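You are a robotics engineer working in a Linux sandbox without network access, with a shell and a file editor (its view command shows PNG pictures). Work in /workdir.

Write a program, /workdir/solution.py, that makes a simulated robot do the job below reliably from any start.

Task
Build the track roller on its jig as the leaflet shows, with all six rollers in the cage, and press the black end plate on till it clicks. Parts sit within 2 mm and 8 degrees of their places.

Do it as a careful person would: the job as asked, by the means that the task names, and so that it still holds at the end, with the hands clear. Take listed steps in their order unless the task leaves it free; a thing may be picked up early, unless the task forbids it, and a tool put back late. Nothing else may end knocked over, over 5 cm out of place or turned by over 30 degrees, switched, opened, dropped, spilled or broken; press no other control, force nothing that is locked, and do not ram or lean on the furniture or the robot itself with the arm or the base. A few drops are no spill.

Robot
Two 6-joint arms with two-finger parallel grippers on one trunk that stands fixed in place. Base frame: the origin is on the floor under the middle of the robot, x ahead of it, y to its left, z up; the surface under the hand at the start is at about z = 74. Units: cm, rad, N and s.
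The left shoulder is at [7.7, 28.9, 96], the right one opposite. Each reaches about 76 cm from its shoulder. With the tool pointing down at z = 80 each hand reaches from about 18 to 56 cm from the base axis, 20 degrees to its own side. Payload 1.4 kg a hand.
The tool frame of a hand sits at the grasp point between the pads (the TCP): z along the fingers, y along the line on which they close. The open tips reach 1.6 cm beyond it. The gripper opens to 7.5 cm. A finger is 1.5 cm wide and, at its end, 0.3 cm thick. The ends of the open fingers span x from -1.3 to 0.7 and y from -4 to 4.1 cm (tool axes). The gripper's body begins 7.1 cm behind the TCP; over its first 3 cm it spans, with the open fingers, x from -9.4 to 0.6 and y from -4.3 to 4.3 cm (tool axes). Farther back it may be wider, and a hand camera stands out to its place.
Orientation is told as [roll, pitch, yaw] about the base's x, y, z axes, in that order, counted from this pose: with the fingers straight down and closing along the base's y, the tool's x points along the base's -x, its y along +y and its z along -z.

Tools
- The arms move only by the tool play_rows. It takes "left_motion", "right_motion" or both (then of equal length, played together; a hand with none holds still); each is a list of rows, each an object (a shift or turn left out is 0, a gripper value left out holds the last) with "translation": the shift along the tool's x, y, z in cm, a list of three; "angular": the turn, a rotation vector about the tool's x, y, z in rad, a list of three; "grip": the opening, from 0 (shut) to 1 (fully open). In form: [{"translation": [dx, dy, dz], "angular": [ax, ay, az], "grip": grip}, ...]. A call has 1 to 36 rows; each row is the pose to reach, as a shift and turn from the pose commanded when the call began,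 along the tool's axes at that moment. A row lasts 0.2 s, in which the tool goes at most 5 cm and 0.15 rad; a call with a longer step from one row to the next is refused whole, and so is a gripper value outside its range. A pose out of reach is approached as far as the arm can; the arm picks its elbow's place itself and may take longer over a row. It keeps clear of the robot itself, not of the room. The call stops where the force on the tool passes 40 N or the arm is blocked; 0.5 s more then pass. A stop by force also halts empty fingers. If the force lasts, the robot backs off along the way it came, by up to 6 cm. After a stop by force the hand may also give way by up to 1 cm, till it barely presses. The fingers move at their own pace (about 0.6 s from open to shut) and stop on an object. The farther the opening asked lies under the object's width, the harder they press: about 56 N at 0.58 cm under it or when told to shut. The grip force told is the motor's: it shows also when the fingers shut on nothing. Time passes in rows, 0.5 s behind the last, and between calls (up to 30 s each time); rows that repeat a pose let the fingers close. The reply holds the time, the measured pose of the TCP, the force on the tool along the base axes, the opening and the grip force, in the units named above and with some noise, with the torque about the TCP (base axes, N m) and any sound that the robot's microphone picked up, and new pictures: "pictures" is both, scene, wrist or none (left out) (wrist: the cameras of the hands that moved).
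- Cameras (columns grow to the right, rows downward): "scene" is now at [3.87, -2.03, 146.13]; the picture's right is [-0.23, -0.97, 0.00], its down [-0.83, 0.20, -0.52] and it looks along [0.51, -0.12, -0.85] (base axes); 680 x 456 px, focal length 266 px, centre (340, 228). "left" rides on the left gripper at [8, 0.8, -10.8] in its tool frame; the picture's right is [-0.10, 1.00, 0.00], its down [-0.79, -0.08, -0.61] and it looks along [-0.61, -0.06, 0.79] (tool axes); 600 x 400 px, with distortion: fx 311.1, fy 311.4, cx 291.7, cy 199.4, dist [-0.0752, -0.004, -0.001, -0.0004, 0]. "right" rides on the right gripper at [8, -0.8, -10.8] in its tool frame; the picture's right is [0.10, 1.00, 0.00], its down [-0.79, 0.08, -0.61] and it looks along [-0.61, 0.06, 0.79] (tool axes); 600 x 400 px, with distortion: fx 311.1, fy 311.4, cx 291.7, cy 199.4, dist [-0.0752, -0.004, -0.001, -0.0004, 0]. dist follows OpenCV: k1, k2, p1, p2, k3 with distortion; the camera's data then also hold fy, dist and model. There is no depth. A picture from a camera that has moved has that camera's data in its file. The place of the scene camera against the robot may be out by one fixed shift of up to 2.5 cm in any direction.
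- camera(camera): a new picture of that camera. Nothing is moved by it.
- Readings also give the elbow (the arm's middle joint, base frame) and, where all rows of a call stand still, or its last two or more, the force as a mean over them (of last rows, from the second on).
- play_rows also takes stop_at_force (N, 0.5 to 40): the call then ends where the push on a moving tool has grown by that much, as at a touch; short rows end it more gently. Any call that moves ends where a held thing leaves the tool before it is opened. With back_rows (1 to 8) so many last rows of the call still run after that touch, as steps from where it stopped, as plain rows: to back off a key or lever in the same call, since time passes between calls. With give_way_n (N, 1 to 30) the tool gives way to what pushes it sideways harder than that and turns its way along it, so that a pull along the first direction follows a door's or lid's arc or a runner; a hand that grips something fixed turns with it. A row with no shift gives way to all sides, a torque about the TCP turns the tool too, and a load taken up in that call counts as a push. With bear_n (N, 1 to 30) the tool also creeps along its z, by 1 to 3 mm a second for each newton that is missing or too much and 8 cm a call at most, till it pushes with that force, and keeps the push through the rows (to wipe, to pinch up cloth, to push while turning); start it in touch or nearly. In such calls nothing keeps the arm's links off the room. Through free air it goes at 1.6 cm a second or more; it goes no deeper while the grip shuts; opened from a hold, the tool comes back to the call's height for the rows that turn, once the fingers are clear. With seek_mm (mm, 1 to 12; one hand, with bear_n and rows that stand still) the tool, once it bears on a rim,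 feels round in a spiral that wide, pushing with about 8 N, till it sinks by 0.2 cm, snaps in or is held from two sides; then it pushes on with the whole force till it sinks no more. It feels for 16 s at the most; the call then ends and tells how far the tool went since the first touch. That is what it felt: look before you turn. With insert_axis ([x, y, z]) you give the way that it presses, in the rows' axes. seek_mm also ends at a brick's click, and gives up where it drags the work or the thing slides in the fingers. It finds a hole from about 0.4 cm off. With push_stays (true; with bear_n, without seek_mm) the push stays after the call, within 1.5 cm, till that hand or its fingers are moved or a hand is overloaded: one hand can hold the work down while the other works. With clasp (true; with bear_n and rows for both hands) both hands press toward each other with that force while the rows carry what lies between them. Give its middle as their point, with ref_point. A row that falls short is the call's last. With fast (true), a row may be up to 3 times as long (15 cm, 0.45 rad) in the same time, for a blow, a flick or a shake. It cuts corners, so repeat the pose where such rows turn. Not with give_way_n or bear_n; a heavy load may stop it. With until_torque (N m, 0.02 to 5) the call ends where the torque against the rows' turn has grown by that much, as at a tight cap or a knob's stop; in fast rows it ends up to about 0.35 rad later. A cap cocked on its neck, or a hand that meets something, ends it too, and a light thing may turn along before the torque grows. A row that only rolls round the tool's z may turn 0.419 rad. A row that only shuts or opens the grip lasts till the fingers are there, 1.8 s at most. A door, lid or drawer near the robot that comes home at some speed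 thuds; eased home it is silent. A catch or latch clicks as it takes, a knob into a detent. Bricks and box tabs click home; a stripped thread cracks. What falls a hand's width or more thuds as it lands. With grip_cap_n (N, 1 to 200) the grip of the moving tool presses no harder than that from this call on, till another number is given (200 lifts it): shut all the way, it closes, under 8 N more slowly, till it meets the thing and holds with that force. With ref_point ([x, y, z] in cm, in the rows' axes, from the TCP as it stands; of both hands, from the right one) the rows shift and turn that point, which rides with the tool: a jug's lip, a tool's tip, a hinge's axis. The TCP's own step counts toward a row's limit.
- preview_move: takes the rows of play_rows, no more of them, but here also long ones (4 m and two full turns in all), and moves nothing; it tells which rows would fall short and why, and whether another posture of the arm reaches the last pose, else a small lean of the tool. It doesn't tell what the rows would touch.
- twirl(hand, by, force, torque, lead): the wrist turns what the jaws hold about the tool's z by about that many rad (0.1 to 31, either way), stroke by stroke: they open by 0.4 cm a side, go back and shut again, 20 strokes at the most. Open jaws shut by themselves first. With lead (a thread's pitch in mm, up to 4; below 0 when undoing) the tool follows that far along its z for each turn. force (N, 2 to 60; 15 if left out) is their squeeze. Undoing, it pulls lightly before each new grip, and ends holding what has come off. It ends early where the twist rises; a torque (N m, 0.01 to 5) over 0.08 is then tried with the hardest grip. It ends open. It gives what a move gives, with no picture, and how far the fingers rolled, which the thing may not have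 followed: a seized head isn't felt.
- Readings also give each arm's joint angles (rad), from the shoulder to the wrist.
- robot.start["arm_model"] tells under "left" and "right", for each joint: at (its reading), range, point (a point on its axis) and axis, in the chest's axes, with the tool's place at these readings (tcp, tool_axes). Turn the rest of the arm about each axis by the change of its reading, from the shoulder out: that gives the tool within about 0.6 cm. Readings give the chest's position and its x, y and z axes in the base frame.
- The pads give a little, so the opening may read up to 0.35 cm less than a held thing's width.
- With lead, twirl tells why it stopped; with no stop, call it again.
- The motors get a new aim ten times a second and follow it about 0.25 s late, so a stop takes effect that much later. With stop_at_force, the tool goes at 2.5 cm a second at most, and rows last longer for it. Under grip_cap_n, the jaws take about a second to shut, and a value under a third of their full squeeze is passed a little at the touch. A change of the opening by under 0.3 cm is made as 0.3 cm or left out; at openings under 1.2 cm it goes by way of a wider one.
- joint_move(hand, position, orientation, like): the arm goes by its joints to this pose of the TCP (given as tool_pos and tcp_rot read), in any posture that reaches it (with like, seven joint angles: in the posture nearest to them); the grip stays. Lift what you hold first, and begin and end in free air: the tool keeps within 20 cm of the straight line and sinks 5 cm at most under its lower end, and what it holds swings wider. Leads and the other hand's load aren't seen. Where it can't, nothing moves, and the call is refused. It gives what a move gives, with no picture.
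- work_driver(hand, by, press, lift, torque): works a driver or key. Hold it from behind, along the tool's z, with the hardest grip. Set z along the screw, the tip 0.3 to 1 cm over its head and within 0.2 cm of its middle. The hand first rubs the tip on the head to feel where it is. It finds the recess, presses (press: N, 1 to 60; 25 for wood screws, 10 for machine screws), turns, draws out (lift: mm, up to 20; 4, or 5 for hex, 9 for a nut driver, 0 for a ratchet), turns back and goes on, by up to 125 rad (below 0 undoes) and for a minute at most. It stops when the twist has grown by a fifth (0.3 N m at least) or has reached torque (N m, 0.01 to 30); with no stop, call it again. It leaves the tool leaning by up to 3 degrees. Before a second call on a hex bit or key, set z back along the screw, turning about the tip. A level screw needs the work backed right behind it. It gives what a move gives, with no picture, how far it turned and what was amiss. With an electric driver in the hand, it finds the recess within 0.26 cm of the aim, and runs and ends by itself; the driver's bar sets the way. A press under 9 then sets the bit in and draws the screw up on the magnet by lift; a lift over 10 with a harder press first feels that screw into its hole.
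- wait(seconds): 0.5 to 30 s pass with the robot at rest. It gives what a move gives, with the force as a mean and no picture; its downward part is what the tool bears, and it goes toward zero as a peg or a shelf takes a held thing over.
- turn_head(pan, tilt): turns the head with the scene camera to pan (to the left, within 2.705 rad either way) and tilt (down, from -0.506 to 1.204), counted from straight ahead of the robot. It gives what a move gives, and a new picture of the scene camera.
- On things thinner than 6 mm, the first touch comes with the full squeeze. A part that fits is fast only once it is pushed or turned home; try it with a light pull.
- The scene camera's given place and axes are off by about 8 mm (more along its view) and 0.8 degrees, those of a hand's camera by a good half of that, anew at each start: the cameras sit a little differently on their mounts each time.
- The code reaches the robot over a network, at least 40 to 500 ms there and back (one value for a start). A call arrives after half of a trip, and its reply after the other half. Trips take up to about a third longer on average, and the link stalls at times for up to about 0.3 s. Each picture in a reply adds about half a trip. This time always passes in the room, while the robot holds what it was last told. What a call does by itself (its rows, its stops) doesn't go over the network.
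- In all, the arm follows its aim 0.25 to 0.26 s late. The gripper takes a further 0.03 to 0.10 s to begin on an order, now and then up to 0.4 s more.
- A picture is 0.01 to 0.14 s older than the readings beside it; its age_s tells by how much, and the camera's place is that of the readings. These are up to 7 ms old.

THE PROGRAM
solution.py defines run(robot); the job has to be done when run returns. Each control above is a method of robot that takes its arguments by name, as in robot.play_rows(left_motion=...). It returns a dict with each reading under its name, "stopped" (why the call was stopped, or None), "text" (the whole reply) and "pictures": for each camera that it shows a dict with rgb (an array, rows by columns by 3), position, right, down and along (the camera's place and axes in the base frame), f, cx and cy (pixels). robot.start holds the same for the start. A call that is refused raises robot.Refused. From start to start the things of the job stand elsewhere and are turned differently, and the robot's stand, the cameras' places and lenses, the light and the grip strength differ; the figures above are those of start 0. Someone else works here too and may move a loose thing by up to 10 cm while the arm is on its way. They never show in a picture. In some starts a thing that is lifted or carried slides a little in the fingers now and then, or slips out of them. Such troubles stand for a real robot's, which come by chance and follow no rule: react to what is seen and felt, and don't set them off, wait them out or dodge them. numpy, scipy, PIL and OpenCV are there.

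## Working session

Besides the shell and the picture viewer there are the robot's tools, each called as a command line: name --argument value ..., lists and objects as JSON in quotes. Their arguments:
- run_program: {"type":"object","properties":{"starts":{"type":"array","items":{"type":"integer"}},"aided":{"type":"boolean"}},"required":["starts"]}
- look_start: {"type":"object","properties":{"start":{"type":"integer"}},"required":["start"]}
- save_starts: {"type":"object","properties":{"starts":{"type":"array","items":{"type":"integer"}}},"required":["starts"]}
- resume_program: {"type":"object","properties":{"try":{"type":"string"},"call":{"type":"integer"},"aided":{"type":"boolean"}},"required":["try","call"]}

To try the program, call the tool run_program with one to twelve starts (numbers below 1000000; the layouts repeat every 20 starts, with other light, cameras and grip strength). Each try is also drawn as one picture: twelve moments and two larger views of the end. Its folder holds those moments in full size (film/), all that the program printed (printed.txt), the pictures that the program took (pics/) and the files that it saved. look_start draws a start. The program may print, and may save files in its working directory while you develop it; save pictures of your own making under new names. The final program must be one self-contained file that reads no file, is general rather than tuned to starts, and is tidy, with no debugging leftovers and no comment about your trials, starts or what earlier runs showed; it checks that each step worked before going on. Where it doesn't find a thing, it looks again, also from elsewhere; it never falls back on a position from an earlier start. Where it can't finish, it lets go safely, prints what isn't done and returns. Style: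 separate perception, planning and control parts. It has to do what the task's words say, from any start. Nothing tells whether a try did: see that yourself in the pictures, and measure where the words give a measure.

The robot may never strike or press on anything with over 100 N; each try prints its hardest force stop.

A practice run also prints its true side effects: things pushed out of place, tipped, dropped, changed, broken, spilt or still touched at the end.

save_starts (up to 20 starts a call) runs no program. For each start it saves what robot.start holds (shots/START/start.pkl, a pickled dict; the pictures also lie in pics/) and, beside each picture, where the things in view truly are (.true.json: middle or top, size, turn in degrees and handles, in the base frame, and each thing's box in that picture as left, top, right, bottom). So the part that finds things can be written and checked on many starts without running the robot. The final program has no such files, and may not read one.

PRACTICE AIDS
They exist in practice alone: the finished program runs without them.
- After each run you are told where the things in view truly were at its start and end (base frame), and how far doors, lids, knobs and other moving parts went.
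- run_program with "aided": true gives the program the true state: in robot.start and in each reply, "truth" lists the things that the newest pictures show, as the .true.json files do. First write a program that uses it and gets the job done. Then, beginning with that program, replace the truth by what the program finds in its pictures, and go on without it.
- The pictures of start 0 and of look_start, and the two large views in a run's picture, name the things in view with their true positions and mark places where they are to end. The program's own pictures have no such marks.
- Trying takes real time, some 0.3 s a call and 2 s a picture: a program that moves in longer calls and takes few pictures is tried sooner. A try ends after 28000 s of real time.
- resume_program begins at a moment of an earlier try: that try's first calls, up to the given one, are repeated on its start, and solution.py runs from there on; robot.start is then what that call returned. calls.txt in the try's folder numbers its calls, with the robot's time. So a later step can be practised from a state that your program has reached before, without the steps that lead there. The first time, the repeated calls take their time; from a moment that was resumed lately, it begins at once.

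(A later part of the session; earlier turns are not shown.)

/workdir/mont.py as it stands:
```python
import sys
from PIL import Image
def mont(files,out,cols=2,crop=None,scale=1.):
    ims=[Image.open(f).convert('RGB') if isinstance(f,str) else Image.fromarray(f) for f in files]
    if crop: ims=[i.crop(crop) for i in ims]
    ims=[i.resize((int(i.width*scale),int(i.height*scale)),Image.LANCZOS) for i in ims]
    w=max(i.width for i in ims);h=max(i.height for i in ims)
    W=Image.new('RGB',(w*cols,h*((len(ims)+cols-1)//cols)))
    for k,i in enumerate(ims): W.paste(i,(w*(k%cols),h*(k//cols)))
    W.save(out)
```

```bash
cd /workdir && cat src/e1_survey.py src/e2_close.py
```

```text
# ======================================================================================
# Perception: the bench
# ======================================================================================


class TopView:
    """Views of the bench, laid onto a grid at any height and blended."""

    def __init__(self, views, middle, reach, cell=0.2):
        self.views, self.grid, self.layers = views, Grid(middle, reach, cell), {}

    def layer(self, feature, height):
        if (feature, height) not in self.layers:
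            total = count = 0
            for view in self.views:
                pixels = view.pixels(self.grid.points(TABLE + height))
                shown = view.shows(pixels)
                total, count = total + shown * view.sample(getattr(view, feature), pixels), count + shown
            self.layers[feature, height] = total / np.maximum(count, 1)
        return self.layers[feature, height]

    def ring(self, feature, height, inner, outer, arc=(-np.pi, np.pi)):
        """For each cell, the feature's mean over a ring round it, or over an arc of that."""
        def shape(x, y):
            radius, angle = np.hypot(x, y), np.arctan2(y, x)
            return (radius >= inner) & (radius <= outer) & (angle >= arc[0]) & (angle <= arc[1])
        return self.grid.mean_over(self.layer(feature, height), shape, outer)

    def all_round(self, *ring):
        """Like ring, but of its faintest sixth."""
        return np.min([self.ring(*ring, (start, start + np.pi / 3))
                       for start in np.arange(-3, 3) * np.pi / 3], axis=0)

    def likeness(self, kind):
        """For each cell, how much it looks as if such a part stood on the table there."""
        ring, all_round = self.ring, self.all_round
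        if kind is ROLLER:
            return ring("steel", 2.0, 0, 0.45) * ramp(-ring("foreign", 2.0, 1.1, 1.7), -0.5, -0.1)
        alone = ramp(-ring("foreign", 0.7, 3.5, 4.3), -0.75, -0.35)
        if kind is CAGE:
            return alone * ramp(all_round("brass", 0.8, 1.2, 2.2) - ring("brass", 0.8, 3, 4) / 2, 0, 0.35)
        if kind is TYRE:
            return alone * all_round("steel", 2.35, 2.45, 2.85) * ramp(-ring("steel", 2.35, 0, 2), -0.8, -0.3)
        white_ring = ramp(ring("shade", 0.8, 2.0, 2.4) - ring("shade", 0.8, 1.45, 1.75), 0.15, 0.45)
        if kind is RACE:
            return alone * all_round("steel", 0.5, 1.8, 2.4) * (1 - ndimage.maximum_filter(white_ring, 5))
        return (alone * white_ring * ramp(all_round("shade", 0.8, 2.0, 2.4), 0.1, 0.45)
                * ramp(ring("steel", 0.8, 1.2, 2.3), 0.25, 0.55))

    def peaks(self, kind, scores, least, height=0.0):
        """The things that the scores point at, the best first."""
        tops = (scores >= ndimage.maximum_filter(scores, 7)) & (scores > least)
        things = []
        for score, xy in sorted(zip(scores[tops], self.grid.xy[tops]), key=lambda top: -top[0]):
            if all(apart(xy, thing.foot) > 2 * kind.radius for thing in things):
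                things.append(Thing(kind, upright(np.r_[xy, TABLE + height]), float(score)))
        return things


BLOCK_HALF, BLOCK_HEIGHT = (4.0, 5.8), 1.2
BLOCK_HOLES = np.array([(x, y, 0) for x in (-2.1, 2.1) for y in (-4.0, 0, 4.0)])


def spot_block(above):
    """The pose of the wooden block, known by its six holes, or None."""
    darker = above.ring("shade", BLOCK_HEIGHT, 0, 0.5) - above.ring("shade", BLOCK_HEIGHT, 0.9, 1.4)
    filled = above.ring("steel", BLOCK_HEIGHT + 1, 0, 0.5)
    holes = np.maximum(ramp(darker, 0, 0.4), filled) * (1 - above.ring("foreign", BLOCK_HEIGHT, 0.9, 2.5)) ** 3
    best = (0.2, None)
    for yaw in np.radians(np.arange(-90, 90, 3)):
        marks = np.sort([np.roll(holes, -np.rint(hole[:2] / above.grid.cell).astype(int), (0, 1))
                         for hole in carry(turn(2, yaw), BLOCK_HOLES)], axis=0)[:4].mean(0)
        cell = np.unravel_index(np.argmax(marks), marks.shape)
        if marks[cell] > best[0]:
            best = (marks[cell], upright(np.r_[above.grid.xy[cell], TABLE], yaw))
    return best[1]


def spot_fallen_roller(view, point):
    """The pose of a roller that lies on its side near point, or None: a steel oblong."""
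    above = TopView([view], point, 3.0, 0.05)
    steel = ndimage.binary_opening(above.layer("steel", point[2] - TABLE + 1.05) > 0.5, iterations=3)
    patches, count = ndimage.label(steel)
    for cells in sorted((above.grid.xy[patches == index + 1] for index in range(count)),
                        key=lambda cells: apart(cells.mean(0), point))[:1]:
        spreads, ways = np.linalg.eigh(np.cov(cells.T))
        breadth, length = np.sqrt(12 * spreads)
        if 1.5 < length < 2.6 and 0.45 < breadth < min(1.25, length / 1.55):
            across = ways[:, 0]
            to_eye = unit(view.eye - point)[:2] @ across
            middle = cells.mean(0) - 0.2 * to_eye * across
            return upright(np.r_[middle, point[2]], np.arctan2(ways[1, 1], ways[0, 1]))
    return None


@dataclass
class Solid:
    """An upright prism that stands on a rectangle widened by radius."""

    pose: np.ndarray
    half: tuple
    radius: float
    top: float

    def beyond(self, points):
        return beyond_box(carry(invert(self.pose), points), self.half) - self.radius

    def distance(self, points):
        return np.maximum(self.beyond(points), points[..., 2] - self.top)


def overlap(one, other):
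    return apart(one.foot, other.foot) < one.kind.radius + other.kind.radius - 0.3


class Bench:
    """What is known of the bench: the jig, the block, the parts, and what else is there."""

    BAY = 25.0
    PLATFORM = 16.0

    def __init__(self, view, jig):
        self.jig, self.loose, self.built = jig, [], []
        above = TopView([view], (44, 0), 48)
        self.grid = above.grid
        cells = self.grid.points(TABLE)
        hidden = cells[..., 0] < self.PLATFORM + 6
        foreign = above.layer("foreign", 0) * (apart(cells, self.axis) > 9)
        bulk = self.grid.mean_over(foreign, lambda x, y: np.hypot(x, y) < 4.5, 4.5) > 0.72
        self.scenery = (self.distance_to(bulk) < 2.8) & ~hidden
        self.block = spot_block(TopView([view], self.axis, 26))
        self.survey(above)
        self.heights = self.other_heights(above, (foreign > 0.5) & ~hidden)

    @property
    def axis(self):
        return place_of(self.jig)

    def beyond_block(self, points):
        if self.block is None:
            return np.full(np.shape(points)[:-1], np.inf)
        return beyond_box(carry(invert(self.block), points), BLOCK_HALF)

    def ground(self, point):
        """The point dropped onto what carries a part there: jig plate, block or table."""
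        on_plate = beyond_box(carry(invert(self.jig), point), PLATE_HALF) < 0.2
        height = PLATE_TOP if on_plate else TABLE + BLOCK_HEIGHT * (self.beyond_block(point) < 0)
        return np.r_[point[:2], height]

    def distance_to(self, cells):
        return ndimage.distance_transform_edt(~cells) * self.grid.cell

    def other_heights(self, above, foreign):
        """How high things may stand that are no part of the job. Leaflets lean back."""
        cells = self.grid.points(TABLE)
        for thing in (thing for kind in PARTS for thing in self.likeliest(kind)):
            foreign &= apart(cells, thing.foot) > thing.kind.radius + 0.5 + 0.9 * thing.kind.height
        foreign = ndimage.binary_opening(foreign, iterations=2)
        pale = above.layer("steel", 0) * (above.layer("shade", 0) < -0.1)
        paper = self.scenery & (self.grid.mean_over(pale, lambda x, y: np.hypot(x, y) < 4, 4) > 0.2)
        slope = 2.2 * self.distance_to(~(self.scenery | foreign))
        others = foreign & (self.distance_to(paper) > 2)
        return np.where(self.distance_to(others) < 0.8, 6.0, 0) + np.minimum(slope, 27) * (
            (self.distance_to(paper) <= 2) & (foreign | self.scenery))

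    def survey(self, above):
        """Notes what looks like a part on the table."""
        cells = above.grid.points(TABLE)
        local = carry(invert(self.jig), cells)
        plausible = (~self.grid.lookup(self.scenery, cells) & (cells[..., 0] > self.PLATFORM)
                     & (beyond_box(local, PLATE_HALF) > 0.5))
        weight = plausible * (1 - 0.55 * ramp(np.abs(local[..., 1]), self.BAY, self.BAY + 3))
        weight = weight * np.where(self.beyond_block(cells) < 1.0, 0.45, 1)
        things = [thing for kind in PARTS if self.missing(kind)
                  for thing in above.peaks(kind, above.likeness(kind) * weight, 0.3)]
        for thing in sorted(things, key=lambda thing: -min(thing.score, 0.62 if thing.kind is ROLLER else 1)):
            self.suspect(thing)

    def survey_jig(self, views):
        """Notes the rollers on and close to the jig, whose tops agree in many views."""
        above = TopView(views, self.axis, 10.0, 0.1)
        local = carry(invert(self.jig), above.grid.points(TABLE))
        beyond = beyond_box(local, PLATE_HALF)
        on_plate = (beyond < 0.2) & (apart(local, 0 * Z) > 2.6) & (apart(np.abs(local), WASHER) > 1.0)
        beside = (beyond > 0.4) & (beyond < 3.0)
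        for kind, height, top, plausible in ((ROLLER, PLATE_TOP - TABLE, 2.8, on_plate),
                                             (ROLLER, 0, 2.0, beside), (FALLEN_ROLLER, 0, 1.0, beside)):
            scores = above.ring("steel", top, 0, 0.4) - above.ring("steel", top, 0.9, 1.3)
            for thing in above.peaks(kind, scores * plausible, 0.45, height):
                if kind is ROLLER:
                    thing.score += 1
                    self.loose = [other for other in self.loose
                                  if other.kind is not ROLLER or apart(other.foot, thing.foot) > 1.1]
                self.suspect(thing)

    def suspect(self, thing):
        if not any(overlap(thing, other) for other in self.loose):
            self.loose.append(thing)

    def missing(self, kind):
        """How many parts of the kind the work on the jig still lacks."""
        return (6 if kind is ROLLER else 1) - sum(thing.kind is kind for thing in self.built)

    def likeliest(self, kind):
        """The loose things most likely to be the missing parts of the kind."""
        things = [thing for thing in self.loose
                  if thing.kind is kind or kind is ROLLER and thing.kind is FALLEN_ROLLER]
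        return sorted(things, key=lambda thing: -thing.score)[:self.missing(kind)]

    def confirm(self, thing):
        """Takes a part as found by a close look, in place of whatever was suspected there."""
        self.loose = [other for other in self.loose if not overlap(thing, other)] + [thing]
        shadow = thing.kind.radius + 1.5 + 0.9 * thing.kind.height
        self.heights[(apart(self.grid.xy, thing.foot) < shadow) & ~self.scenery] = 0

    def solids(self, without=None):
        """What stands in a hand's way, other than the heights and the thing left out."""
        solids = [Solid(upright([0, 0, 0]), (self.PLATFORM + 0.6, 44), 0, 85.9),
                  Solid(self.jig, PLATE_HALF, 0.05, PLATE_TOP + 0.4),
                  Solid(self.jig, (0, 0), 2.2, TABLE + 2.0), Solid(self.jig, (0, 0), 0.5, TABLE + 3.9)]
        if self.block is not None:
            solids.append(Solid(self.block, BLOCK_HALF, 0.3, TABLE + BLOCK_HEIGHT))
        likely = [thing for kind in PARTS for thing in self.likeliest(kind)]
        for thing in self.built + [thing for thing in self.loose if thing in likely or thing.score > 0.7]:
            if thing is not without:
                margin = 0 if thing in self.built else 0.25
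                solids += [Solid(thing.pose, (0, 0), outer + margin, thing.foot[2] + top)
                           for _, outer, _, top in thing.kind.body]
        return solids

# ======================================================================================
# Perception: close looks
# ======================================================================================

LEAST_SUPPORT = {RACE: 0.45, CAGE: 0.35, TYRE: 0.35, ROLLER: 0.3, END_PLATE: 0.6}


def bodies(things, drift=np.eye(4)):
    return [tubes(drift @ thing.pose, thing.kind.body) for thing in things]


def fit_part(view, kind, guess, spread, reach=0.0, heights=(0.0,), blockers=()):
    fitter = OutlineFitter(view, kind.outline, kind.core, blockers)
    return fitter.fit(guess, spread, reach, heights, (3, 2, 2, 2))


def locate(view, kind, guess, reach, blockers=()):
    """The pose of a part that stands within reach of guess, or None."""
    turns = np.radians([0, 15, 30, -15]) if kind is CAGE and reach > 0.6 else [0.0]
    spread = [reach, reach, 0.03, 0.003, 0.003, 0.1 if kind is CAGE else 1e-4]
    fit = max((fit_part(view, kind, guess @ turn(2, angle), spread, reach, blockers=blockers)
               for angle in turns), key=lambda fit: fit.support)
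    dbg('locate', kind.name, fit.support, fit.seen, step_between(guess, fit.pose)[[0, 1, 2, 5]], fits=[(kind.name, fit.pose)]) #dbg
    if fit.support < LEAST_SUPPORT[kind] or fit.seen < 0.3:
        return None
    return upright(np.r_[place_of(fit.pose)[:2], guess[2, 3]], heading_of(fit.pose))


def recognise(view, bench, thing, reach):
    """The part, exactly placed, if the view shows it within reach of where it was; or None."""
    kind = ROLLER if thing.kind is FALLEN_ROLLER else thing.kind
    blockers = bodies(bench.built) + [tubes(bench.jig, JIG_BODY)]
    foot = thing.foot
    if thing.score <= 1 or kind is not ROLLER:
        above = TopView([view], foot, reach + 5)
        scores = above.likeness(kind) * (apart(above.grid.xy, foot) < reach)
        peaks = above.peaks(kind, scores, 0.3)
        dbg('recognise', kind.name, [(p.score, p.foot - foot) for p in peaks]) #dbg
        if not peaks:
            return None
        foot = bench.ground(peaks[0].foot)
    fallen = spot_fallen_roller(view, foot) if kind is ROLLER else None
    if fallen is not None:
        return Thing(FALLEN_ROLLER, fallen)
    pose = locate(view, kind, upright(foot), 0.8, blockers)
    return None if pose is None else Thing(kind, pose, max(thing.score, 1.0))


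def sight_jig(view, bench, load_pose=None, load_kind=None):
    """How the jig shows in a close view; None if it doesn't."""
    blockers = bodies(bench.built) + ([tubes(load_pose, load_kind.body)] if load_kind else [])
    fit = OutlineFitter(view, jig_outline, JIG_BODY, blockers).fit(
        bench.jig, [0.2, 0.2, 0.12, 0.008, 0.008, 0.008], 0.5, windows=(4, 3, 2, 2))
    dbg('jig', fit.support, fit.seen, step_between(bench.jig, fit.pose) * [10, 10, 10, 57, 57, 57], fits=[('jig', fit.pose)]) #dbg
    return fit if fit.support > 0.55 else None


def sight_load(view, kind, guess, loose, blockers=()):
    """Fits the held part. loose: it may have slid between the fingers since guess."""
    swing = 0.01 if kind is ROLLER else 0.03
    spread = [0.3, 0.04, 0.15, 0.006, swing, 0.02 if kind is CAGE else 1e-4] if loose else [
        0.15, 0.06, 0.04, 0.004, 0.004, 0.03 if kind is CAGE else 1e-4]
    fit = fit_part(view, kind, guess, spread, 0.25, blockers=blockers)
    dbg('load', fit.support, fit.seen, step_between(guess, fit.pose) * [10, 10, 10, 57, 57, 57], fits=[(kind.name, fit.pose)]) #dbg
    return fit
```

```bash
cd /workdir && cat src/f_plan.py src/g_arm.py
```

```text
# ======================================================================================
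# Planning
# ======================================================================================

TILTS = np.radians([-12, 0, 8, 15, 22, 29, 36, 43, 50])
RIGHTING_TILTS = np.radians([(-25, 50), (-21, 53), (-17, 55)])
RISE = 2.5


def hand_points(opening):
    """Points on the skin of the hand, in the tool's frame, densest at the fingertips."""
    points = []
    for z in (TIP, 1.3, 1.0, 0.6, 0.1, -0.5, -1.2, -2.0, -2.7, -3.8, -4.7, -6.0):
        xs = np.linspace(finger_back(z), TIP_FRONT, 4 if z > 0 else 6)
        points += [(x, side * (opening / 2 + depth), z) for x in xs for side in (1, -1)
                   for depth in (0, finger_thickness(z))]
    points += [(x, y, -7.1) for x in (-9.4, -6, -3, TIP_FRONT) for y in (-4.4, -2, 0, 2, 4.4)]
    points += [(x, y, z) for x, z in ((4, -10.1), (8, -10.1), (10.1, -12.2), (9, -15))
               for y in (-2.9, 0, 2.9)]
    points += [(-4.4 + 3.5 * x, 3.5 * y, z) for x, y, _ in spoke(np.arange(8) * np.pi / 4)
               for z in (-13, -18, -23)]
    return np.array(points)


def carried(poses, points):
    """For each of many poses, the points that ride with it."""
    return np.einsum("nij,pj->npi", poses[:, :3, :3], points) + place_of(poses)[:, None]


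def grasp_pose(kind, foot, yaw, tilt):
    """The tool pose(s) that hold a part whose underside is at foot."""
    yaw, tilt = np.broadcast_arrays(yaw, tilt)
    pad = 0.35 + 0 * tilt if kind is FALLEN_ROLLER else 0.05 + 0.2 * np.clip(tilt / 0.5, -1, 1)
    ahead = TIP * np.sin(tilt) - pad * np.cos(tilt)
    below = TIP * np.cos(tilt) + np.maximum(TIP_FRONT * np.sin(tilt), TIP_BACK * np.sin(tilt))
    return hand_pose(foot - ahead[..., None] * spoke(yaw) + (kind.grip_height + below)[..., None] * Z,
                     yaw, tilt)


def grasp_yaws(kind, pose):
    """The turns of the hand at which the fingers may take a part."""
    if kind.facets:
        return heading_of(pose) + np.arange(kind.facets) * 2 * np.pi / kind.facets
    return np.radians(np.arange(0, 360, 10))


@dataclass
class Move:
    """A way to take a thing and put it down: the arm, its yaw and tilt at either end, and
    where the part is to be."""

    cost: float
    side: str = None
    take: tuple = None
    put: tuple = None
    goal: np.ndarray = None


class Planner:
    """Chooses arms, grasps and paths that keep clear of the bench's things."""

    CAMERA = np.array([8.0, 0, -10.8])
    TOO_COSTLY = 12.0

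    def __init__(self, bench, models):
        self.bench, self.models = bench, models

    def reach_cost(self, side, tools, rise):
        model = self.models[side]
        angles = model.angles(np.stack([tools, shift(rise * Z) @ tools]))
        slack = model.kin.slack(angles).min(0)
        return np.where(slack > 0.035, 2 * np.exp(-np.abs(slack) / 0.12) + 0.5 * angles[0, :, 4] ** 2, np.inf)

    def clearance(self, tools, points, without=None):
        """How far the points keep from known solids, and how far above unknown things."""
        spots = carried(tools, points)
        room = np.where(points[:, 2] < -3, spots[..., 2] - TABLE - 0.5, 9).min(1)
        for solid in self.bench.solids(without):
            near = solid.beyond(place_of(tools)) < 18
            if near.any():
                room[near] = np.minimum(room[near], solid.distance(spots[near]).min(1))
        heights = self.bench.grid.lookup(self.bench.heights, spots)
        return room, np.where(heights > 0, spots[..., 2] - TABLE - heights, 9).min(1)

    def sight_cost(self, tools, point, without=None):
        """Above zero where something stands between the camera and the point."""
        eyes = carried(tools, self.CAMERA[None])
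        rays = point + (eyes - point) * np.linspace(0.1, 1, 25)[:, None]
        room = np.min([solid.distance(rays).min(1) for solid in self.bench.solids(without)], axis=0)
        return ramp(-room, -1.0, 0.0)

    def cost(self, side, tools, opening, without=None, rise=6.0):
        """How awkward each pose is for an arm; infinite where it can't be taken."""
        costs = self.reach_cost(side, tools, rise)
        able = np.isfinite(costs)
        if able.any():
            room, headroom = self.clearance(tools[able], hand_points(opening), without)
            costs[able] += (np.where(room > 0.12, 0.8 / (np.clip(room, 0, 2) + 0.1), np.inf)
                            + 2 * np.maximum(1.5 - headroom, 0))
        return costs

    def grasp_costs(self, side, kind, pose, tilts, opening, without=None):
        """For each tilt, the least cost of holding a part at pose, and the yaw for it."""
        yaws = grasp_yaws(kind, pose)
        tools = grasp_pose(kind, place_of(pose), yaws, tilts[:, None]).reshape(-1, 4, 4)
        costs = self.cost(side, tools, opening, without)
        costs += 2 * self.sight_cost(shift(2 * Z) @ tools, place_of(pose) + (kind.height + 1) * Z, without)
        costs = costs.reshape(len(tilts), -1)
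        return costs.min(1), yaws[costs.argmin(1)]

    def transfer(self, thing, goals, last_side=None):
        """The best move of a thing to one of the goal poses."""
        best, kind = Move(np.inf), thing.kind
        for side in self.models:
            take, take_yaws = self.grasp_costs(side, kind, thing.pose, TILTS, kind.opening, thing)
            take += 4 * (TILTS - 0.1) ** 2 + 0.5 * (side != last_side)
            for goal in goals if np.isfinite(take).any() else ():
                put, put_yaws = self.grasp_costs(side, kind, goal, TILTS, release_opening(kind), thing)
                k = np.argmin(take + put)
                if take[k] + put[k] < best.cost:
                    best = Move(take[k] + put[k], side, (take_yaws[k], TILTS[k]), (put_yaws[k], TILTS[k]), goal)
        return best

    def righting(self, thing):
        """The best move that stands a fallen roller up, by tilting the hand that holds it."""
        best, (first, last) = Move(np.inf), RIGHTING_TILTS.T
        yaws = np.radians(np.arange(0, 360, 15))
        for side in self.models:
            take, take_yaws = self.grasp_costs(side, FALLEN_ROLLER, thing.pose, first, ROLLER.opening, thing)
            for k in np.flatnonzero(np.isfinite(take)):
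                for spot in self.free_spots(thing, 16):
                    tools = righted_pose(first[k], spot, yaws, last[k])
                    put = self.cost(side, tools, ROLLER.opening, thing) + 0.03 * apart(spot, thing.foot)
                    if take[k] + put.min() < best.cost:
                        best = Move(take[k] + put.min(), side, (take_yaws[k], first[k]),
                                    (yaws[put.argmin()], last[k]), upright(spot))
        return best

    def free_spots(self, thing, count):
        """Places on the bare table, within easy reach, with the most room round them."""
        bench = self.bench
        cells = bench.grid.points(TABLE)[::8, ::8]
        room = np.min([bench.distance_to((bench.heights > 0) | bench.scenery)[::8, ::8]]
                      + [solid.beyond(cells) for solid in bench.solids(thing)], axis=0)
        reach = np.min([np.abs(apart(cells, model.kin.base) - 38) for model in self.models.values()], axis=0)
        fit = (room > thing.kind.radius + 2.5) & (cells[..., 0] > bench.PLATFORM + 10) & (
            apart(cells, bench.axis) > 11) & (np.abs(carry(invert(bench.jig), cells)[..., 1]) < bench.BAY - 5)
        worth = np.minimum(room, 8) - 0.5 * np.maximum(reach - 4, 0) - 0.1 * apart(cells, thing.foot)
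        spots = []
        for spot in cells[fit][np.argsort(-worth[fit])]:
            if len(spots) < count and all(apart(spot, other) > 4 for other in spots + [thing.foot]):
                spots.append(spot)
        return spots

    def relay(self, thing, last_side=None):
        """The best move to a free spot, from where the next one will be easier."""
        goals = []
        for spot in self.free_spots(thing, 4):
            shoulder = min((model.kin.base for model in self.models.values()), key=lambda base: apart(base, spot))
            goals.append(upright(spot, np.arctan2(*(spot - shoulder)[1::-1])))
        return self.transfer(thing, goals, last_side)

    def viewpoint(self, point, last_side=None, without=None, avoid=()):
        """The arm and tool pose for a steep, close look at point, unlike those in avoid."""
        yaws, tilts = np.meshgrid(np.radians(np.arange(0, 360, 15)), np.radians(np.arange(-25, 51, 12.5)))
        tools = np.vstack([hand_pose(point + height * Z + back * spoke(yaws), yaws, tilts).reshape(-1, 4, 4)
                           for height, back in ((5, 0), (6, -4), (10, -3))])
        eyes = carried(tools, self.CAMERA[None])[:, 0]
        extra = (3 * apart(eyes, point) / (eyes[:, 2] - point[2]) + 0.15 * np.linalg.norm(eyes - point, axis=1)
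                 + 8 * self.sight_cost(tools, point, without)
                 + sum(4 * ramp(-np.linalg.norm(eyes - eye, axis=1), -12, -4) for eye in avoid))
        costs = {side: self.cost(side, tools, FULL_OPENING, rise=RISE) + extra + 1.5 * (side != last_side)
                 for side in self.models}
        side = min(costs, key=lambda side: costs[side].min())
        return (side, tools[costs[side].argmin()]) if np.isfinite(costs[side].min()) else (None, None)

    def tour(self, side, count, rng):
        """Tool poses from which the arm's camera sees the jig in many different ways."""
        yaws, tilts = rng.uniform(-np.pi, np.pi, 4000), rng.uniform(-0.4, 0.6, 4000)
        aims = unit(np.c_[rng.uniform(-0.35, 0.35, 4000), rng.uniform(-0.38, -0.25, 4000), np.ones(4000)])
        aims = carry(self.models[side].mount(), aims * rng.uniform(18, 30, (4000, 1)))
        tools = hand_pose(self.bench.axis + Z, yaws, tilts) @ shift(-aims)
        tools = tools[self.reach_cost(side, tools, RISE) < 1.5]
        room, headroom = self.clearance(tools, hand_points(FULL_OPENING))
        tools = tools[(room > 3.5) & (headroom > 3.5) & (tools[:, 2, 3] > TABLE + 9)][:count]
        return tools[np.argsort(self.models[side].angles(tools)[:, 5])]

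    def route(self, side, start, end, opening, load=None):
        """Joint rows from start to end, lifted over whatever is between. load: points that
        ride with the tool."""
        model, bench = self.models[side], self.bench
        first, last = model.tool(start), model.tool(end)
        count = int(max(np.abs(end - start).max() / 0.07, 1.2 * np.linalg.norm(place_of(last - first)) / 2.2)) + 2
        angles = np.linspace(start, end, count)
        tools = np.array([model.tool(row) for row in angles])
        spots = carried(tools, hand_points(opening) if load is None else np.vstack([hand_points(opening), load]))
        tallest = max([thing.kind.height for thing in bench.loose if bench.missing(thing.kind) > 0] + [2.0])
        roof = TABLE + np.maximum(bench.grid.lookup(ndimage.maximum_filter(bench.heights, 11), spots), tallest)
        for solid in bench.solids():
            roof = np.where(solid.beyond(spots) < 2.0, np.maximum(roof, solid.top), roof)
        needed = np.maximum(roof + (2.5 if load is None else 1.4) - spots[..., 2], 0).max(1)
        steps = np.abs(np.arange(count) - np.arange(count)[:, None])
        lifts = (needed - 1.0 * np.maximum(steps - 1, 0)).max(1)
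        up, down = (np.arange(0, lifts[k], 1.0) for k in (0, -1))
        path = np.vstack([shift(np.outer(up, Z)) @ first, shift(np.outer(lifts, Z)) @ tools,
                          shift(np.outer(down[::-1], Z)) @ last])
        return list(np.clip(model.angles(path), *(model.kin.limits + [0.01, -0.01]).T))[1:]


def release_opening(kind):
    return kind.grip_width + 0.6 if kind is ROLLER else kind.opening


def righted_pose(first_tilt, spot, yaw, tilt):
    """The tool pose(s) in which a fallen roller, taken at first_tilt, stands on its edge at spot."""
    middle = carry(invert(grasp_pose(FALLEN_ROLLER, 0 * Z, 0.0, first_tilt)), ROLLER.radius * Z)
    lean = np.pi / 2 - (tilt - first_tilt)
    height = ROLLER.height / 2 * np.cos(lean) + ROLLER.radius * np.sin(lean)
    return hand_pose(spot + height * Z + 0 * spoke(yaw), yaw, tilt) @ shift(-middle)

# ======================================================================================
# Control: one arm
# ======================================================================================


class Arm:
    """Moves one arm along joint paths and makes up for the friction in its joints.

    Each joint is commanded ahead by what it trails, and exact poses are always entered
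    from the same side. What is left of the error goes into the believed command.
    """

    TRAIL = np.array([0.004, 0.020, 0.010, 0.008, 0.010, 0.014])
    SIDEWAYS = np.array([1.0, 0, 0, 0, 1.0, 1.0])
    WIND_UP = 0.018
    ROWS_A_CALL = 36

    def __init__(self, robot, side):
        self.robot, self.side = robot, side
        self.kin = Kinematics(robot.start, side)
        self.grip = 1.0
        self.read(robot.start)
        self.forget_command()

    def read(self, reply):
        tool = shift(reply[self.side + "_tool_pos"])
        tool[:3, :3] = Rotation.from_euler("xyz", reply[self.side + "_tcp_rot"]).as_matrix()
        self.angles = self.kin.angles(tool @ FINGERS_DOWN)
        self.width = float(reply[self.side + "_width"])
        self.reply = reply

    def forget_command(self):
        """After a stop the command is unknown: take it to be where the arm is."""
        self.command, self.goal = self.angles.copy(), self.angles.copy()
        self.course = np.zeros(6)

    def play(self, commands, **options):
        """Plays rows of joint commands. Tells whether they ran to their end."""
        commands = [row for start, end in zip([self.command] + commands, commands)
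                    for row in self.rows_between(start, end, 4.4, 0.135)]
        for first in range(0, len(commands), self.ROWS_A_CALL):
            part = commands[first:first + self.ROWS_A_CALL]
            start = self.kin.tool(self.command)
            steps = [step_between(start, pose) for pose in self.kin.tool(np.array(part))]
            rows = [{"translation": s[:3].tolist(), "angular": s[3:].tolist(), "grip": self.grip}
                    for s in steps]
            self.read(self.robot.play_rows(**{self.side + "_motion": rows}, **options))
            self.command = np.array(part[-1])
            if self.reply["stopped"]:
                self.forget_command()
                return False
        return True

    def rows_between(self, start, end, pace, swing=0.075):
        """Joint rows from start to end, with at most pace cm and swing rad in each."""
        step = step_between(self.kin.tool(start), self.kin.tool(end))
        count = max(np.linalg.norm(step[:3]) / pace, np.linalg.norm(step[3:]) / swing,
                    np.abs(end - start).max() / swing)
        return list(np.linspace(start, end, int(count) + 2)[1:])

    def follow(self, rows, learn=0.0, **options):
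        """Goes through joint rows, and makes up for that share of the error at the end."""
        commands, run = [], np.zeros(6)
        for row in rows:
            move = row - self.goal
            course = np.where(np.abs(move) > 4e-4, np.sign(move), self.course)
            run = np.where(course == self.course, run, 0) + np.abs(move)
            self.goal, self.course = row, course
            commands.append(row + course * self.TRAIL)
        if not self.play(commands + commands[-1:], **options):
            return False
        self.command = self.command + np.where(run > 0.012, self.angles - self.goal, 0) * learn
        return True


class Mishap(Exception):
    """A step went wrong in a way that another attempt may mend."""


class Hand:
    """An arm together with its model: it goes to true poses, grips and looks."""

    def __init__(self, robot, side):
        self.robot, self.side, self.arm = robot, side, Arm(robot, side)
        stated = stated_pose(robot.start["pictures"][side])
        self.model = ArmModel(self.arm.kin, invert(self.arm.kin.tool(self.arm.angles)) @ stated)
        self.rest = np.array([0.95 if side == "left" else -0.95, -0.15, 1.55, 1.6, 0, 0])
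        self.load = None

    @property
    def tool(self):
        return self.model.tool(self.arm.angles)

    @property
    def aim(self):
        return self.model.tool(self.arm.goal)

    def angles(self, tools):
        return np.clip(self.model.angles(tools), *(self.arm.kin.limits + [0.005, -0.005]).T)

    def picture(self):
        self.arm.play([self.arm.command], pictures="wrist")
        return self.arm.reply["pictures"][self.side], self.arm.angles, self.arm.width

    def view(self, picture=None):
        picture, angles, width = picture or self.picture()
        dbg(pose=self.model.camera(angles), tool=self.model.tool(angles), width=width, load=self.load and (self.load.kind.name, self.load.pose)) #dbg
        return View(picture, self.model.camera(angles), [hand_blocker(self.model.tool(angles), width + 0.1)])

    def follow(self, rows, learn=1.0, **options):
        ran = self.arm.follow(rows, learn, **options)
        if self.load and self.arm.width < self.load.kind.grip_width - 0.6:
            raise Mishap(f"the {self.load.kind.name} left the fingers")
        if not ran:
            raise Mishap(f"the {self.side} arm was stopped: {self.arm.reply['stopped']}")

    def line(self, start, end, pace):
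        """Joint rows along the straight line between two sets of angles."""
        first = self.model.tool(start)
        step = step_between(first, self.model.tool(end))
        shares = np.linspace(0, 1, int(np.linalg.norm(step[:3]) / pace) + 2)[1:]
        rows = self.angles(np.array([first @ nudge(share * step) for share in shares]))
        rows += np.outer(shares, end - rows[-1]) + np.outer(1 - shares, start - self.angles(first))
        return list(np.where(Arm.SIDEWAYS, start + np.outer(shares, end - start), rows))

    def rise(self, height, pace=0.6):
        self.stroke(shift(height * Z) @ self.aim, pace)

    def stroke(self, tool, pace=0.35):
        """Goes up or down to a pose, leaving alone the joints that move the tool sideways."""
        end = np.where(Arm.SIDEWAYS, self.arm.goal, self.angles(tool))
        self.follow(self.line(self.arm.goal, end, pace), 0.0)

    def enter(self, tool, learn=1.0):
        """Comes down to a nearby pose, with each joint arriving from its usual side."""
        end = self.angles(tool)
        top = np.where(Arm.SIDEWAYS, end, self.angles(shift(RISE * Z) @ tool))
        wind_up = Arm.SIDEWAYS * Arm.WIND_UP
        below = place_of(tool)[2] + RISE - place_of(self.aim)[2]
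        start = self.angles(shift(max(below - 1, 0) * Z) @ self.aim)
        self.follow(self.line(self.arm.goal, start, 0.8) + self.arm.rows_between(start, top - wind_up, 1.0)
                    + [top - share * wind_up for share in (1, 0.6, 0.25, 0)] + self.line(top, end, 0.4), learn)

    def settle(self, tool, tolerance=0.05):
        """Enters a pose over again until the motors read that the fingertips are there."""
        for attempt in range(5):
            self.enter(tool, 0.5 if attempt else 1.0)
            dbg(e=(10*(carry(self.tool, TIP * Z)-carry(tool, TIP * Z))).round(1)) #dbg
            if apart(carry(self.tool, TIP * Z), carry(tool, TIP * Z)) < tolerance * (1 + attempt / 3):
                return

    def open(self, opening):
        self.load = None
        self.move_fingers(opening)

    def move_fingers(self, opening):
        self.arm.grip = opening / FULL_OPENING
        self.arm.play([self.arm.command] * 3)
```

```bash
cd /workdir && cat src/h_job.py dev.py lib.py show.py mk.sh
```

```text
# ======================================================================================
# The job
# ======================================================================================


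class Stuck(Exception):
    """The job can't go on."""


class Job:
    """The leaflet's steps, each checked, and tried again if it went wrong."""

    def __init__(self, robot):
        self.robot = robot
        self.hands = {side: Hand(robot, side) for side in ("right", "left")}
        self.hand = self.bench = self.planner = None
        self.rng = np.random.default_rng(0)

    # Getting about ---------------------------------------------------------------------

    @property
    def side(self):
        return self.hand and self.hand.side

    def use(self, side):
        if side != self.side:
            self.park()
            self.hand = self.hands[side]
        return self.hand

    def park(self):
        if self.hand:
            self.go(self.hand.rest)
            self.hand = None

    def go(self, angles):
        hand, load = self.hand, self.hand.load
        points = load and carry(load.pose, load.kind.radius * spoke(np.arange(8) * np.pi / 4))
        hand.follow(self.planner.route(hand.side, hand.arm.goal, angles, hand.arm.width, points))

    def approach(self, tool):
        """Travels to a pose and comes down into it."""
        self.go(self.hand.angles(shift(RISE * Z) @ tool))
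        self.hand.enter(tool)

    # Finding things --------------------------------------------------------------------

    def scene(self, pan, tilt):
        """A view of the head camera, tied to the jig, and the jig's pose; or Nones."""
        picture = self.robot.turn_head(pan=pan, tilt=tilt)["pictures"]["scene"]
        view = View(picture, stated_pose(picture))
        rough = spot_jig(view, (42, 0), 32)
        if rough is None:
            return None, None
        fit = max((OutlineFitter(view, jig_outline, JIG_BODY).fit(
            rough @ turn(2, angle), [1, 1, 1.2, 0.01, 0.01, 0.1], windows=(2, 2, 1.5, 1.5))
            for angle in (0, np.pi / 2)), key=lambda fit: fit.support)
        if fit.support < 0.55:
            return None, None
        jig = self.bench.jig if self.bench else upright(
            np.r_[place_of(fit.pose)[:2], TABLE], wrap(heading_of(fit.pose), np.pi))
        seen = fit.pose @ turn(2, np.pi * np.rint((heading_of(jig) - heading_of(fit.pose)) / np.pi))
        view.pose = jig @ invert(seen) @ view.pose
        return view, jig

    def get_bearings(self):
        for hand in self.hands.values():
            hand.follow(hand.arm.rows_between(hand.arm.goal, hand.rest, 2.5))
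        for pan, tilt in ((0.0, 1.1), (0.3, 1.0), (-0.3, 1.0), (0.0, 0.9)):
            view, jig = self.scene(pan, tilt)
            if view:
                break
        else:
            raise Stuck("the jig is not to be seen")
        self.bench = Bench(view, jig)
        self.planner = Planner(self.bench, {side: hand.model for side, hand in self.hands.items()})
        views = [self.calibrate(side) for side in self.hands]
        self.bench.survey_jig(views[0][::2] + views[1][::2])
        for view in views[1]:
            self.bench.survey(TopView([view], self.bench.axis, 30)) if False else None

    def calibrate(self, side):
        """Learns where the hand truly is from a tour round the jig. Gives the tour's views."""
        hand, jig, pictures = self.use(side), self.bench.jig, []
        hand.open(FULL_OPENING)
        for _ in range(3):
            for tool in self.planner.tour(side, 10, self.rng):
                self.approach(tool)
                pictures.append(hand.picture())
            mount = find_fingers([picture for picture, _, _ in pictures], hand.model.bare_mount)
            if mount is not None:
                break
        else:
            raise Stuck(f"the {side} camera doesn't show its fingers")
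        hand.model.bare_mount = mount
        for picture in pictures:
            view, guess = hand.view(picture), jig
            if not hand.model.sights:
                guess = spot_jig(view, self.bench.axis, 14)
                if guess is None:
                    continue
                guess = guess @ turn(2, np.pi / 2 * np.rint(wrap(heading_of(jig) - heading_of(guess)) / (np.pi / 2)))
            fit = OutlineFitter(view, jig_outline, JIG_BODY).fit(
                guess, [2, 2, 1.5, 0.06, 0.06, 0.08], 2.0, (-1, 0, 1), (8, 6, 4, 3, 2, 2))
            if fit.support > 0.6:
                hand.model.learn(picture[1], jig, fit)
        dbg('calibrated', side, len(hand.model.sights), np.std([step_between(jig, hand.model.camera(q) @ s) for q, s, w in hand.model.sights], 0) * [10, 10, 10, 57, 57, 57]) #dbg
        if len(hand.model.sights) < 5:
            raise Stuck(f"the {side} camera doesn't show the jig")
        return [hand.view(picture) for picture in pictures]

    def look_at(self, point, without=None, avoid=()):
        side, tool = self.planner.viewpoint(point, self.side, without, avoid)
        if side is None:
            return None
        self.use(side).open(FULL_OPENING)
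        self.approach(tool)
        return self.hand.view()

    def examine(self, thing):
        """Looks at a suspected part from close by. Gives the part, or None if it isn't there."""
        view = self.look_at(thing.foot + thing.kind.height * Z, thing)
        found = view and recognise(view, self.bench, thing, 2.0)
        self.bench.loose.remove(thing)
        if found:
            self.bench.confirm(found)
        elif view:
            self.bench.survey(TopView([view], thing.foot, 16))
        return found

    def find(self, kind):
        """A loose part of the kind, seen from close by."""
        for attempt in range(12):
            things = self.bench.likeliest(kind)
            if not things:
                raise Stuck(f"no {kind.name} is to be found")
            found = self.examine(things[0])
            if found:
                return found
        raise Stuck(f"no {kind.name} is to be found")

    # Handling parts --------------------------------------------------------------------

    def take(self, thing, move):
        """Grips a part, notes how it sits in the fingers, and lifts it."""
        hand, kind, (yaw, tilt) = self.use(move.side), thing.kind, move.take
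        dbg('TAKE', kind.name, thing.foot, move.side, round(move.cost, 1), np.degrees(move.take), np.degrees(move.put)) #dbg
        thing.pose = upright(thing.foot, yaw)
        above = shift((kind.height - kind.grip_height + 0.9) * Z)
        hand.open(kind.opening)
        grasp = grasp_pose(kind, thing.foot, yaw, tilt)
        self.approach(above @ grasp)
        for attempt in range(4):
            view = hand.view()
            if kind is FALLEN_ROLLER:
                pose = spot_fallen_roller(view, thing.foot)
                if pose is not None:
                    pose = upright(place_of(pose), yaw + wrap(heading_of(pose) - yaw, np.pi))
            else:
                pose = locate(view, kind, thing.pose, 0.6, bodies(self.bench.built))
            if pose is None:
                raise Mishap(f"the {kind.name} is no longer there")
            thing.pose = pose
            grasp = grasp_pose(kind, thing.foot, heading_of(pose), tilt)
            dbg('  off', 10 * (place_of(hand.tool) - place_of(above @ grasp))) #dbg
            if apart(place_of(hand.tool), place_of(grasp)) < 0.1 + 0.03 * attempt:
                break
            hand.settle(above @ grasp, 0.07)
        hand.stroke(grasp)
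        hand.move_fingers(0)
        dbg('  shut', hand.arm.width, 10 * (place_of(hand.tool) - place_of(grasp))) #dbg
        if not -0.45 < hand.arm.width - kind.grip_width < 0.25:
            raise Mishap(f"the fingers missed the {kind.name}")
        held = invert(hand.tool) @ thing.pose
        held[1, 3] = 0
        if kind is not FALLEN_ROLLER:
            view = hand.view()
            fit = sight_load(view, kind, hand.tool @ held, False)
            if fit.support > LEAST_SUPPORT[kind]:
                held = invert(hand.tool) @ fit.pose
        hand.load = Thing(kind, held)
        self.bench.loose.remove(thing)
        hand.rise(kind.height + 0.5)

    def set_down(self, move):
        """Puts the held part on the table, standing it up if the move is meant to."""
        hand, (yaw, tilt) = self.hand, move.put
        kind, spot = hand.load.kind, place_of(move.goal)
        if tilt == move.take[1]:
            tool = upright(spot, yaw) @ invert(hand.load.pose)
        else:
            kind, tool = ROLLER, righted_pose(move.take[1], spot, yaw, tilt)
        self.approach(shift(1.0 * Z) @ tool)
        hand.stroke(shift(-0.15 * Z) @ tool, 0.2)
        dbg('  down', 10 * (place_of(hand.tool) - place_of(tool))) #dbg
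        hand.open(kind.opening)
        self.bench.confirm(Thing(kind, upright(spot, yaw)))
        hand.rise(kind.height + 1.0)

    def target(self, view, kind, goal, drift):
        """Where the held part must go, in the terms of the view."""
        return drift @ goal

    def align(self, kind, goal):
        """Brings the held part just above its place, by sight. Gives the tool's pose with
        the part at the goal."""
        hand = self.hand
        above = (TABLE + kind.entry + 0.5 - goal[2, 3]) * Z
        tool = goal @ invert(hand.load.pose)
        self.approach(shift(above + 0.3 * Z) @ tool)
        for attempt in range(5):
            view = hand.view()
            jig = sight_jig(view, self.bench, hand.tool @ hand.load.pose, kind)
            if jig is None:
                raise Mishap("the jig doesn't show")
            drift = jig.pose @ invert(self.bench.jig)
            fit = sight_load(view, kind, hand.tool @ hand.load.pose, attempt == 0)
            if fit.support > LEAST_SUPPORT[kind]:
                hand.load.pose = invert(hand.tool) @ fit.pose
            wanted = self.target(view, kind, goal, drift)
            tool = wanted @ invert(hand.load.pose)
            off = place_of(invert(wanted) @ hand.tool @ hand.load.pose)
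            dbg('  off', 10 * off) #dbg
            if attempt and np.hypot(*off[:2]) < 0.04 + 0.015 * attempt:
                break
            hand.settle(shift(drift[:3, :3] @ above) @ tool)
        return tool

    def insert(self, move):
        hand, kind = self.hand, self.hand.load.kind
        goal = upright(place_of(move.goal), move.put[0])
        for attempt in range(3):
            tool = self.align(kind, goal)
            hand.stroke(shift((0 if kind is ROLLER else -0.15) * Z) @ tool)
            dbg('  in', 10 * (place_of(hand.tool) - place_of(tool)), hand.arm.reply[hand.side + '_contact_force']) #dbg
            hand.view() #dbg
            if hand.tool[2, 3] - tool[2, 3] < 0.3 or kind is END_PLATE:
                break
            hand.rise(TABLE + kind.entry + 1 - goal[2, 3])
        hand.open(release_opening(kind))
        hand.rise(3.0)
        hand.view() #dbg
        self.bench.built.append(Thing(kind, upright(np.r_[goal[:2, 3], TABLE + kind.seat], heading_of(move.goal))))

    def goals(self, kind):
        """The poses at which the held part may be let go on the jig."""
        jig = self.bench.jig
        if kind is not ROLLER:
            return [jig @ upright(kind.seat * Z, np.pi / 6)]
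        pockets = [jig @ turn(2, (k + 0.5) * np.pi / 3) @ shift([PITCH_RADIUS, 0, 3.95]) for k in range(6)]
        return [pocket for pocket in pockets if all(
            thing.kind is not ROLLER or apart(thing.foot, place_of(pocket)) > 0.8 for thing in self.bench.built)]

    def put_aside(self, thing):
        move = self.planner.righting(thing) if thing.kind is FALLEN_ROLLER else Move(np.inf)
        if move.cost > Planner.TOO_COSTLY:
            move = self.planner.relay(thing, self.side)
        if move.side is None:
            raise Stuck(f"the {thing.kind.name} is out of reach")
        self.take(thing, move)
        self.set_down(move)

    def mount(self, kind):
        for attempt in range(6):
            thing = self.find(kind)
            move = self.planner.transfer(thing, self.goals(kind), self.side) if thing.kind is kind else Move(np.inf)
            if move.cost > Planner.TOO_COSTLY:
                self.put_aside(thing)
            else:
                self.take(thing, move)
                self.insert(move)
                return

    def press(self):
        hand = self.hand
        yaws = np.radians(np.arange(0, 360, 10))
        top = self.bench.axis + (END_PLATE.seat + END_PLATE.height + TIP) * Z
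        costs = {side: self.planner.cost(side, hand_pose(top + 0.5 * Z, yaws, 0 * yaws), 3.0) for side in self.hands}
        side = min(costs, key=lambda side: costs[side].min() + (side != self.side))
        hand = self.use(side)
        tool = hand_pose(top, yaws[costs[side].argmin()], 0.0)
        hand.open(3.0)
        self.approach(shift(1.2 * Z) @ tool)
        hand.settle(shift(1.2 * Z) @ tool, 0.1)
        hand.view() #dbg
        hand.stroke(tool)
        dbg('  touch', 10 * (place_of(hand.tool) - place_of(tool)), hand.arm.reply['text'][-300:]) #dbg
        hand.arm.play([hand.arm.command] * 20, bear_n=30)
        dbg('  pressed', 10 * (place_of(hand.tool) - place_of(tool)), hand.arm.reply['text'], list(hand.arm.reply)) #dbg
        hand.arm.forget_command()
        hand.rise(3.0)
        hand.view() #dbg

    def build(self):
        self.get_bearings()
        for thing in list(self.bench.loose):
            if thing.kind in (ROLLER, FALLEN_ROLLER) and apart(thing.foot, self.bench.axis) < 7.5:
                found = self.examine(thing)
                if found:
                    self.put_aside(found)
        for kind in (RACE, CAGE, TYRE) + (ROLLER,) * 6 + (END_PLATE,):
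            self.mount(kind)
        self.press()
        self.park()


def run(robot):
    job = Job(robot)
    try:
        job.build()
    except (Stuck, Mishap) as trouble:
        print("Not done:", trouble)

import pickle, time, traceback
np.set_printoptions(precision=2,suppress=True,linewidth=170)
class Log:
    def __init__(s,robot):
        s.r=robot; s.start=robot.start; s.Refused=robot.Refused; s.n=0; s.log=[(0,'start',{},s.strip(robot.start))]; s.lines=[]
    def strip(s,d):
        d=dict(d); d['pictures']={c:{k:(cv2.imencode('.png',v,[cv2.IMWRITE_PNG_COMPRESSION,1])[1] if k=='rgb' else v) for k,v in p.items()} for c,p in (d.get('pictures') or {}).items()}; d['tag']=None; return d
    def __getattr__(s,n):
        def f(*a,**kw):
            s.n+=1; d=getattr(s.r,n)(*a,**kw); s.log.append((s.n,n,kw,s.strip(d)))
            if d.get('stopped'): dbg('STOPPED',d['stopped'])
            return d
        return f
def fmt(a):
    if isinstance(a,(float,np.floating)): return '%.2f'%a
    if isinstance(a,(list,tuple)): return '['+' '.join(fmt(x) for x in a)+']'
    if isinstance(a,np.ndarray): return '['+' '.join('%.1f'%x for x in a.ravel())+']'
    return str(a)
def dbg(*a,**kw):
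    d=LOG.log[-1][3]
    if 'fits' in kw: d.setdefault('fits',[]).extend(kw.pop('fits'))
    d.update(kw)
    if a: LOG.lines.append('%d '%LOG.n+' '.join(fmt(x) for x in a))
job_run=run
def run(robot):
    global LOG
    LOG=Log(robot)
    try: job_run(LOG)
    except Exception: dbg(traceback.format_exc()); print(traceback.format_exc()[-600:])
    finally:
        pickle.dump(LOG.log,open('log.pkl','wb')); open('dbg.txt','w').write('\n'.join(LOG.lines)+'\n')
import glob,pickle,json,sys,time
from PIL import Image
from mont import mont
for f in sorted(glob.glob('/workdir/src/*.py')): exec(compile(open(f).read(),f,'exec'))
np.set_printoptions(precision=3,suppress=True,linewidth=170)
def load(run):
    run=glob.glob(f'/workdir/runs/{run}*')[-1] if not run.startswith('/') else run
    L=pickle.load(open(run+'/log.pkl','rb'))
    for n,name,kw,d in L: d['run']=run; d['n']=n; d['call']=name; d['kw']=kw
    return [d for *_,d in L]
def pic(d,cam=None):
    cam=cam or list(d['pictures'])[0]; p=dict(d['pictures'][cam]); p['rgb']=cv2.imdecode(p['rgb'],1) if 'rgb' in p else np.array(Image.open(sorted(glob.glob(d['run']+'/pics/*scene.png'))[-1]).convert('RGB')); return p
def grey(a,lo,hi): return np.repeat((255*ramp(a,lo,hi)).astype(np.uint8)[...,None],3,2)
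def draw(rgb,uvs,box=None,sc=3,cols=((255,0,0),(0,255,0),(255,0,255),(0,255,255),(255,255,0)),gain=1,rad=16):
    x0,y0,x1,y1=[int(v) for v in (box if box is not None else (0,0,rgb.shape[1],rgb.shape[0]))]
    M=np.array([[sc,0,-sc*x0],[0,sc,-sc*y0]],float)
    im=cv2.warpAffine((255*(rgb/255.)**(1/gain)).astype(np.uint8),M,(int((x1-x0)*sc),int((y1-y0)*sc)),flags=cv2.INTER_CUBIC)
    for k,uv in enumerate(uvs):
        for u in np.reshape(uv,(-1,2)):
            if np.all(np.abs(u)<5000): cv2.circle(im,(int(round((u[0]-x0)*sc*16)),int(round((u[1]-y0)*sc*16))),rad,cols[k%len(cols)],-1,cv2.LINE_AA,4)
    return im
def label(im,t):
    im=np.ascontiguousarray(im); cv2.putText(im,str(t),(3,14),0,0.45,(0,0,0),3); cv2.putText(im,str(t),(3,14),0,0.45,(255,255,0),1); return im
RUNS=sorted(glob.glob('/workdir/runs/01[12]_*'))
def readq(K,d,side):
    T=shift(d[side+'_tool_pos']); T[:3,:3]=Rotation.from_euler('xyz',d[side+'_tcp_rot']).as_matrix(); return K.angles(T@FINGERS_DOWN)
def truth(d):
    t=d['truth']; return t['things'] if isinstance(t,dict) else t
def hovers():
    CAL=pickle.load(open('/workdir/cal.pkl','rb'))
    for run in RUNS:
        L=load(run); b=[t for d in L if 'truth' in d for t in truth(d) if t['name']=='roller block'][0]
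        J=upright(np.r_[b['centre'][:2],74],np.radians(b['yaw']+90))@shift([1.5,13.5,0])
        if run.endswith('103'): J=upright([33.8,-1.5,74])
        to=CAL[run]['jig']@invert(J)
        for d in L:
            if isinstance(d['tag'],tuple) and d['pictures']:
                side=list(d['pictures'])[0]; K=Kinematics(L[0],side); A=ArmModel(K,CAL[run][side][0]); A.errors=CAL[run][side][1]; q=readq(K,d,side); p=pic(d)
                ts=[t for t in truth(d) if t['name']==d['tag'][1] and apart(t['centre'],d['tag'][2])<0.5]
                if not ts: continue
                t=ts[0]; foot=carry(to,np.r_[t['centre'][:2],74.8 if t['foot_top_z'][0]>74.5 else 74])
                yield dict(run=run[-3:],side=side,p=p,view=View(p,A.camera(q)),tool=A.tool(q),name=t['name']+(' lying' if t['tilt']>45 else ''),foot=foot,yaw=np.radians(t['yaw'])+heading_of(to),jig=CAL[run]['jig'],n=d['n'])
def dbg(*a,**k): pass
# usage: show.py run n1 n2 ... [-s halfsize cm] : crops round the TCP with fitted outlines
from lib import *
KINDS={k.name:k for k in PARTS+(FALLEN_ROLLER,)}
def crop(d,half=4.5,px=440,lines=True,at=None):
    p=pic(d); v=View(p,d['pose'],[hand_blocker(d['tool'],d['width']+0.1)]); uv=[]
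    for name,pose in (d.get('fits',[]) if lines else []):
        o,b=(jig_outline,JIG_BODY) if name=='jig' else (prongs_outline,()) if name=='prongs' else (KINDS[name].outline,KINDS[name].core)
        uv.append(OutlineFitter(v,o,b).lay_out(pose)[1])
    P=carry(d['tool'],[0,0,3]) if at is None else at; c=v.pixels(P); k=311/np.linalg.norm(v.eye-P)*half
    return label(draw(p['rgb'],uv,box=(*(c-k),*(c+k)),sc=px/2/k,rad=14),(d['run'][-12:],d['n']))
if __name__=='__main__':
    a=sys.argv[1:]; half=4.5; px=440; lines='-n' not in a; a=[x for x in a if x!='-n']
    if '-s' in a: i=a.index('-s'); half=float(a[i+1]); del a[i:i+2]
    if '-p' in a: i=a.index('-p'); px=int(a[i+1]); del a[i:i+2]
    L=load(a[0]); ims=[]
    for n in a[1:]:
        d=[d for d in L if d['n']<=int(n) and 'pose' in d and d['pictures']][-1]; ims.append(crop(d,half,px,lines))
    mont(ims,'a.png',min(len(ims),1760//px))
cd /workdir; cat src/*.py dev.py > solution.py; python -c "import solution" && git add -A src *.py *.sh >/dev/null 2>&1 && git -c user.name=a -c user.email=a@b commit -qm wip
```

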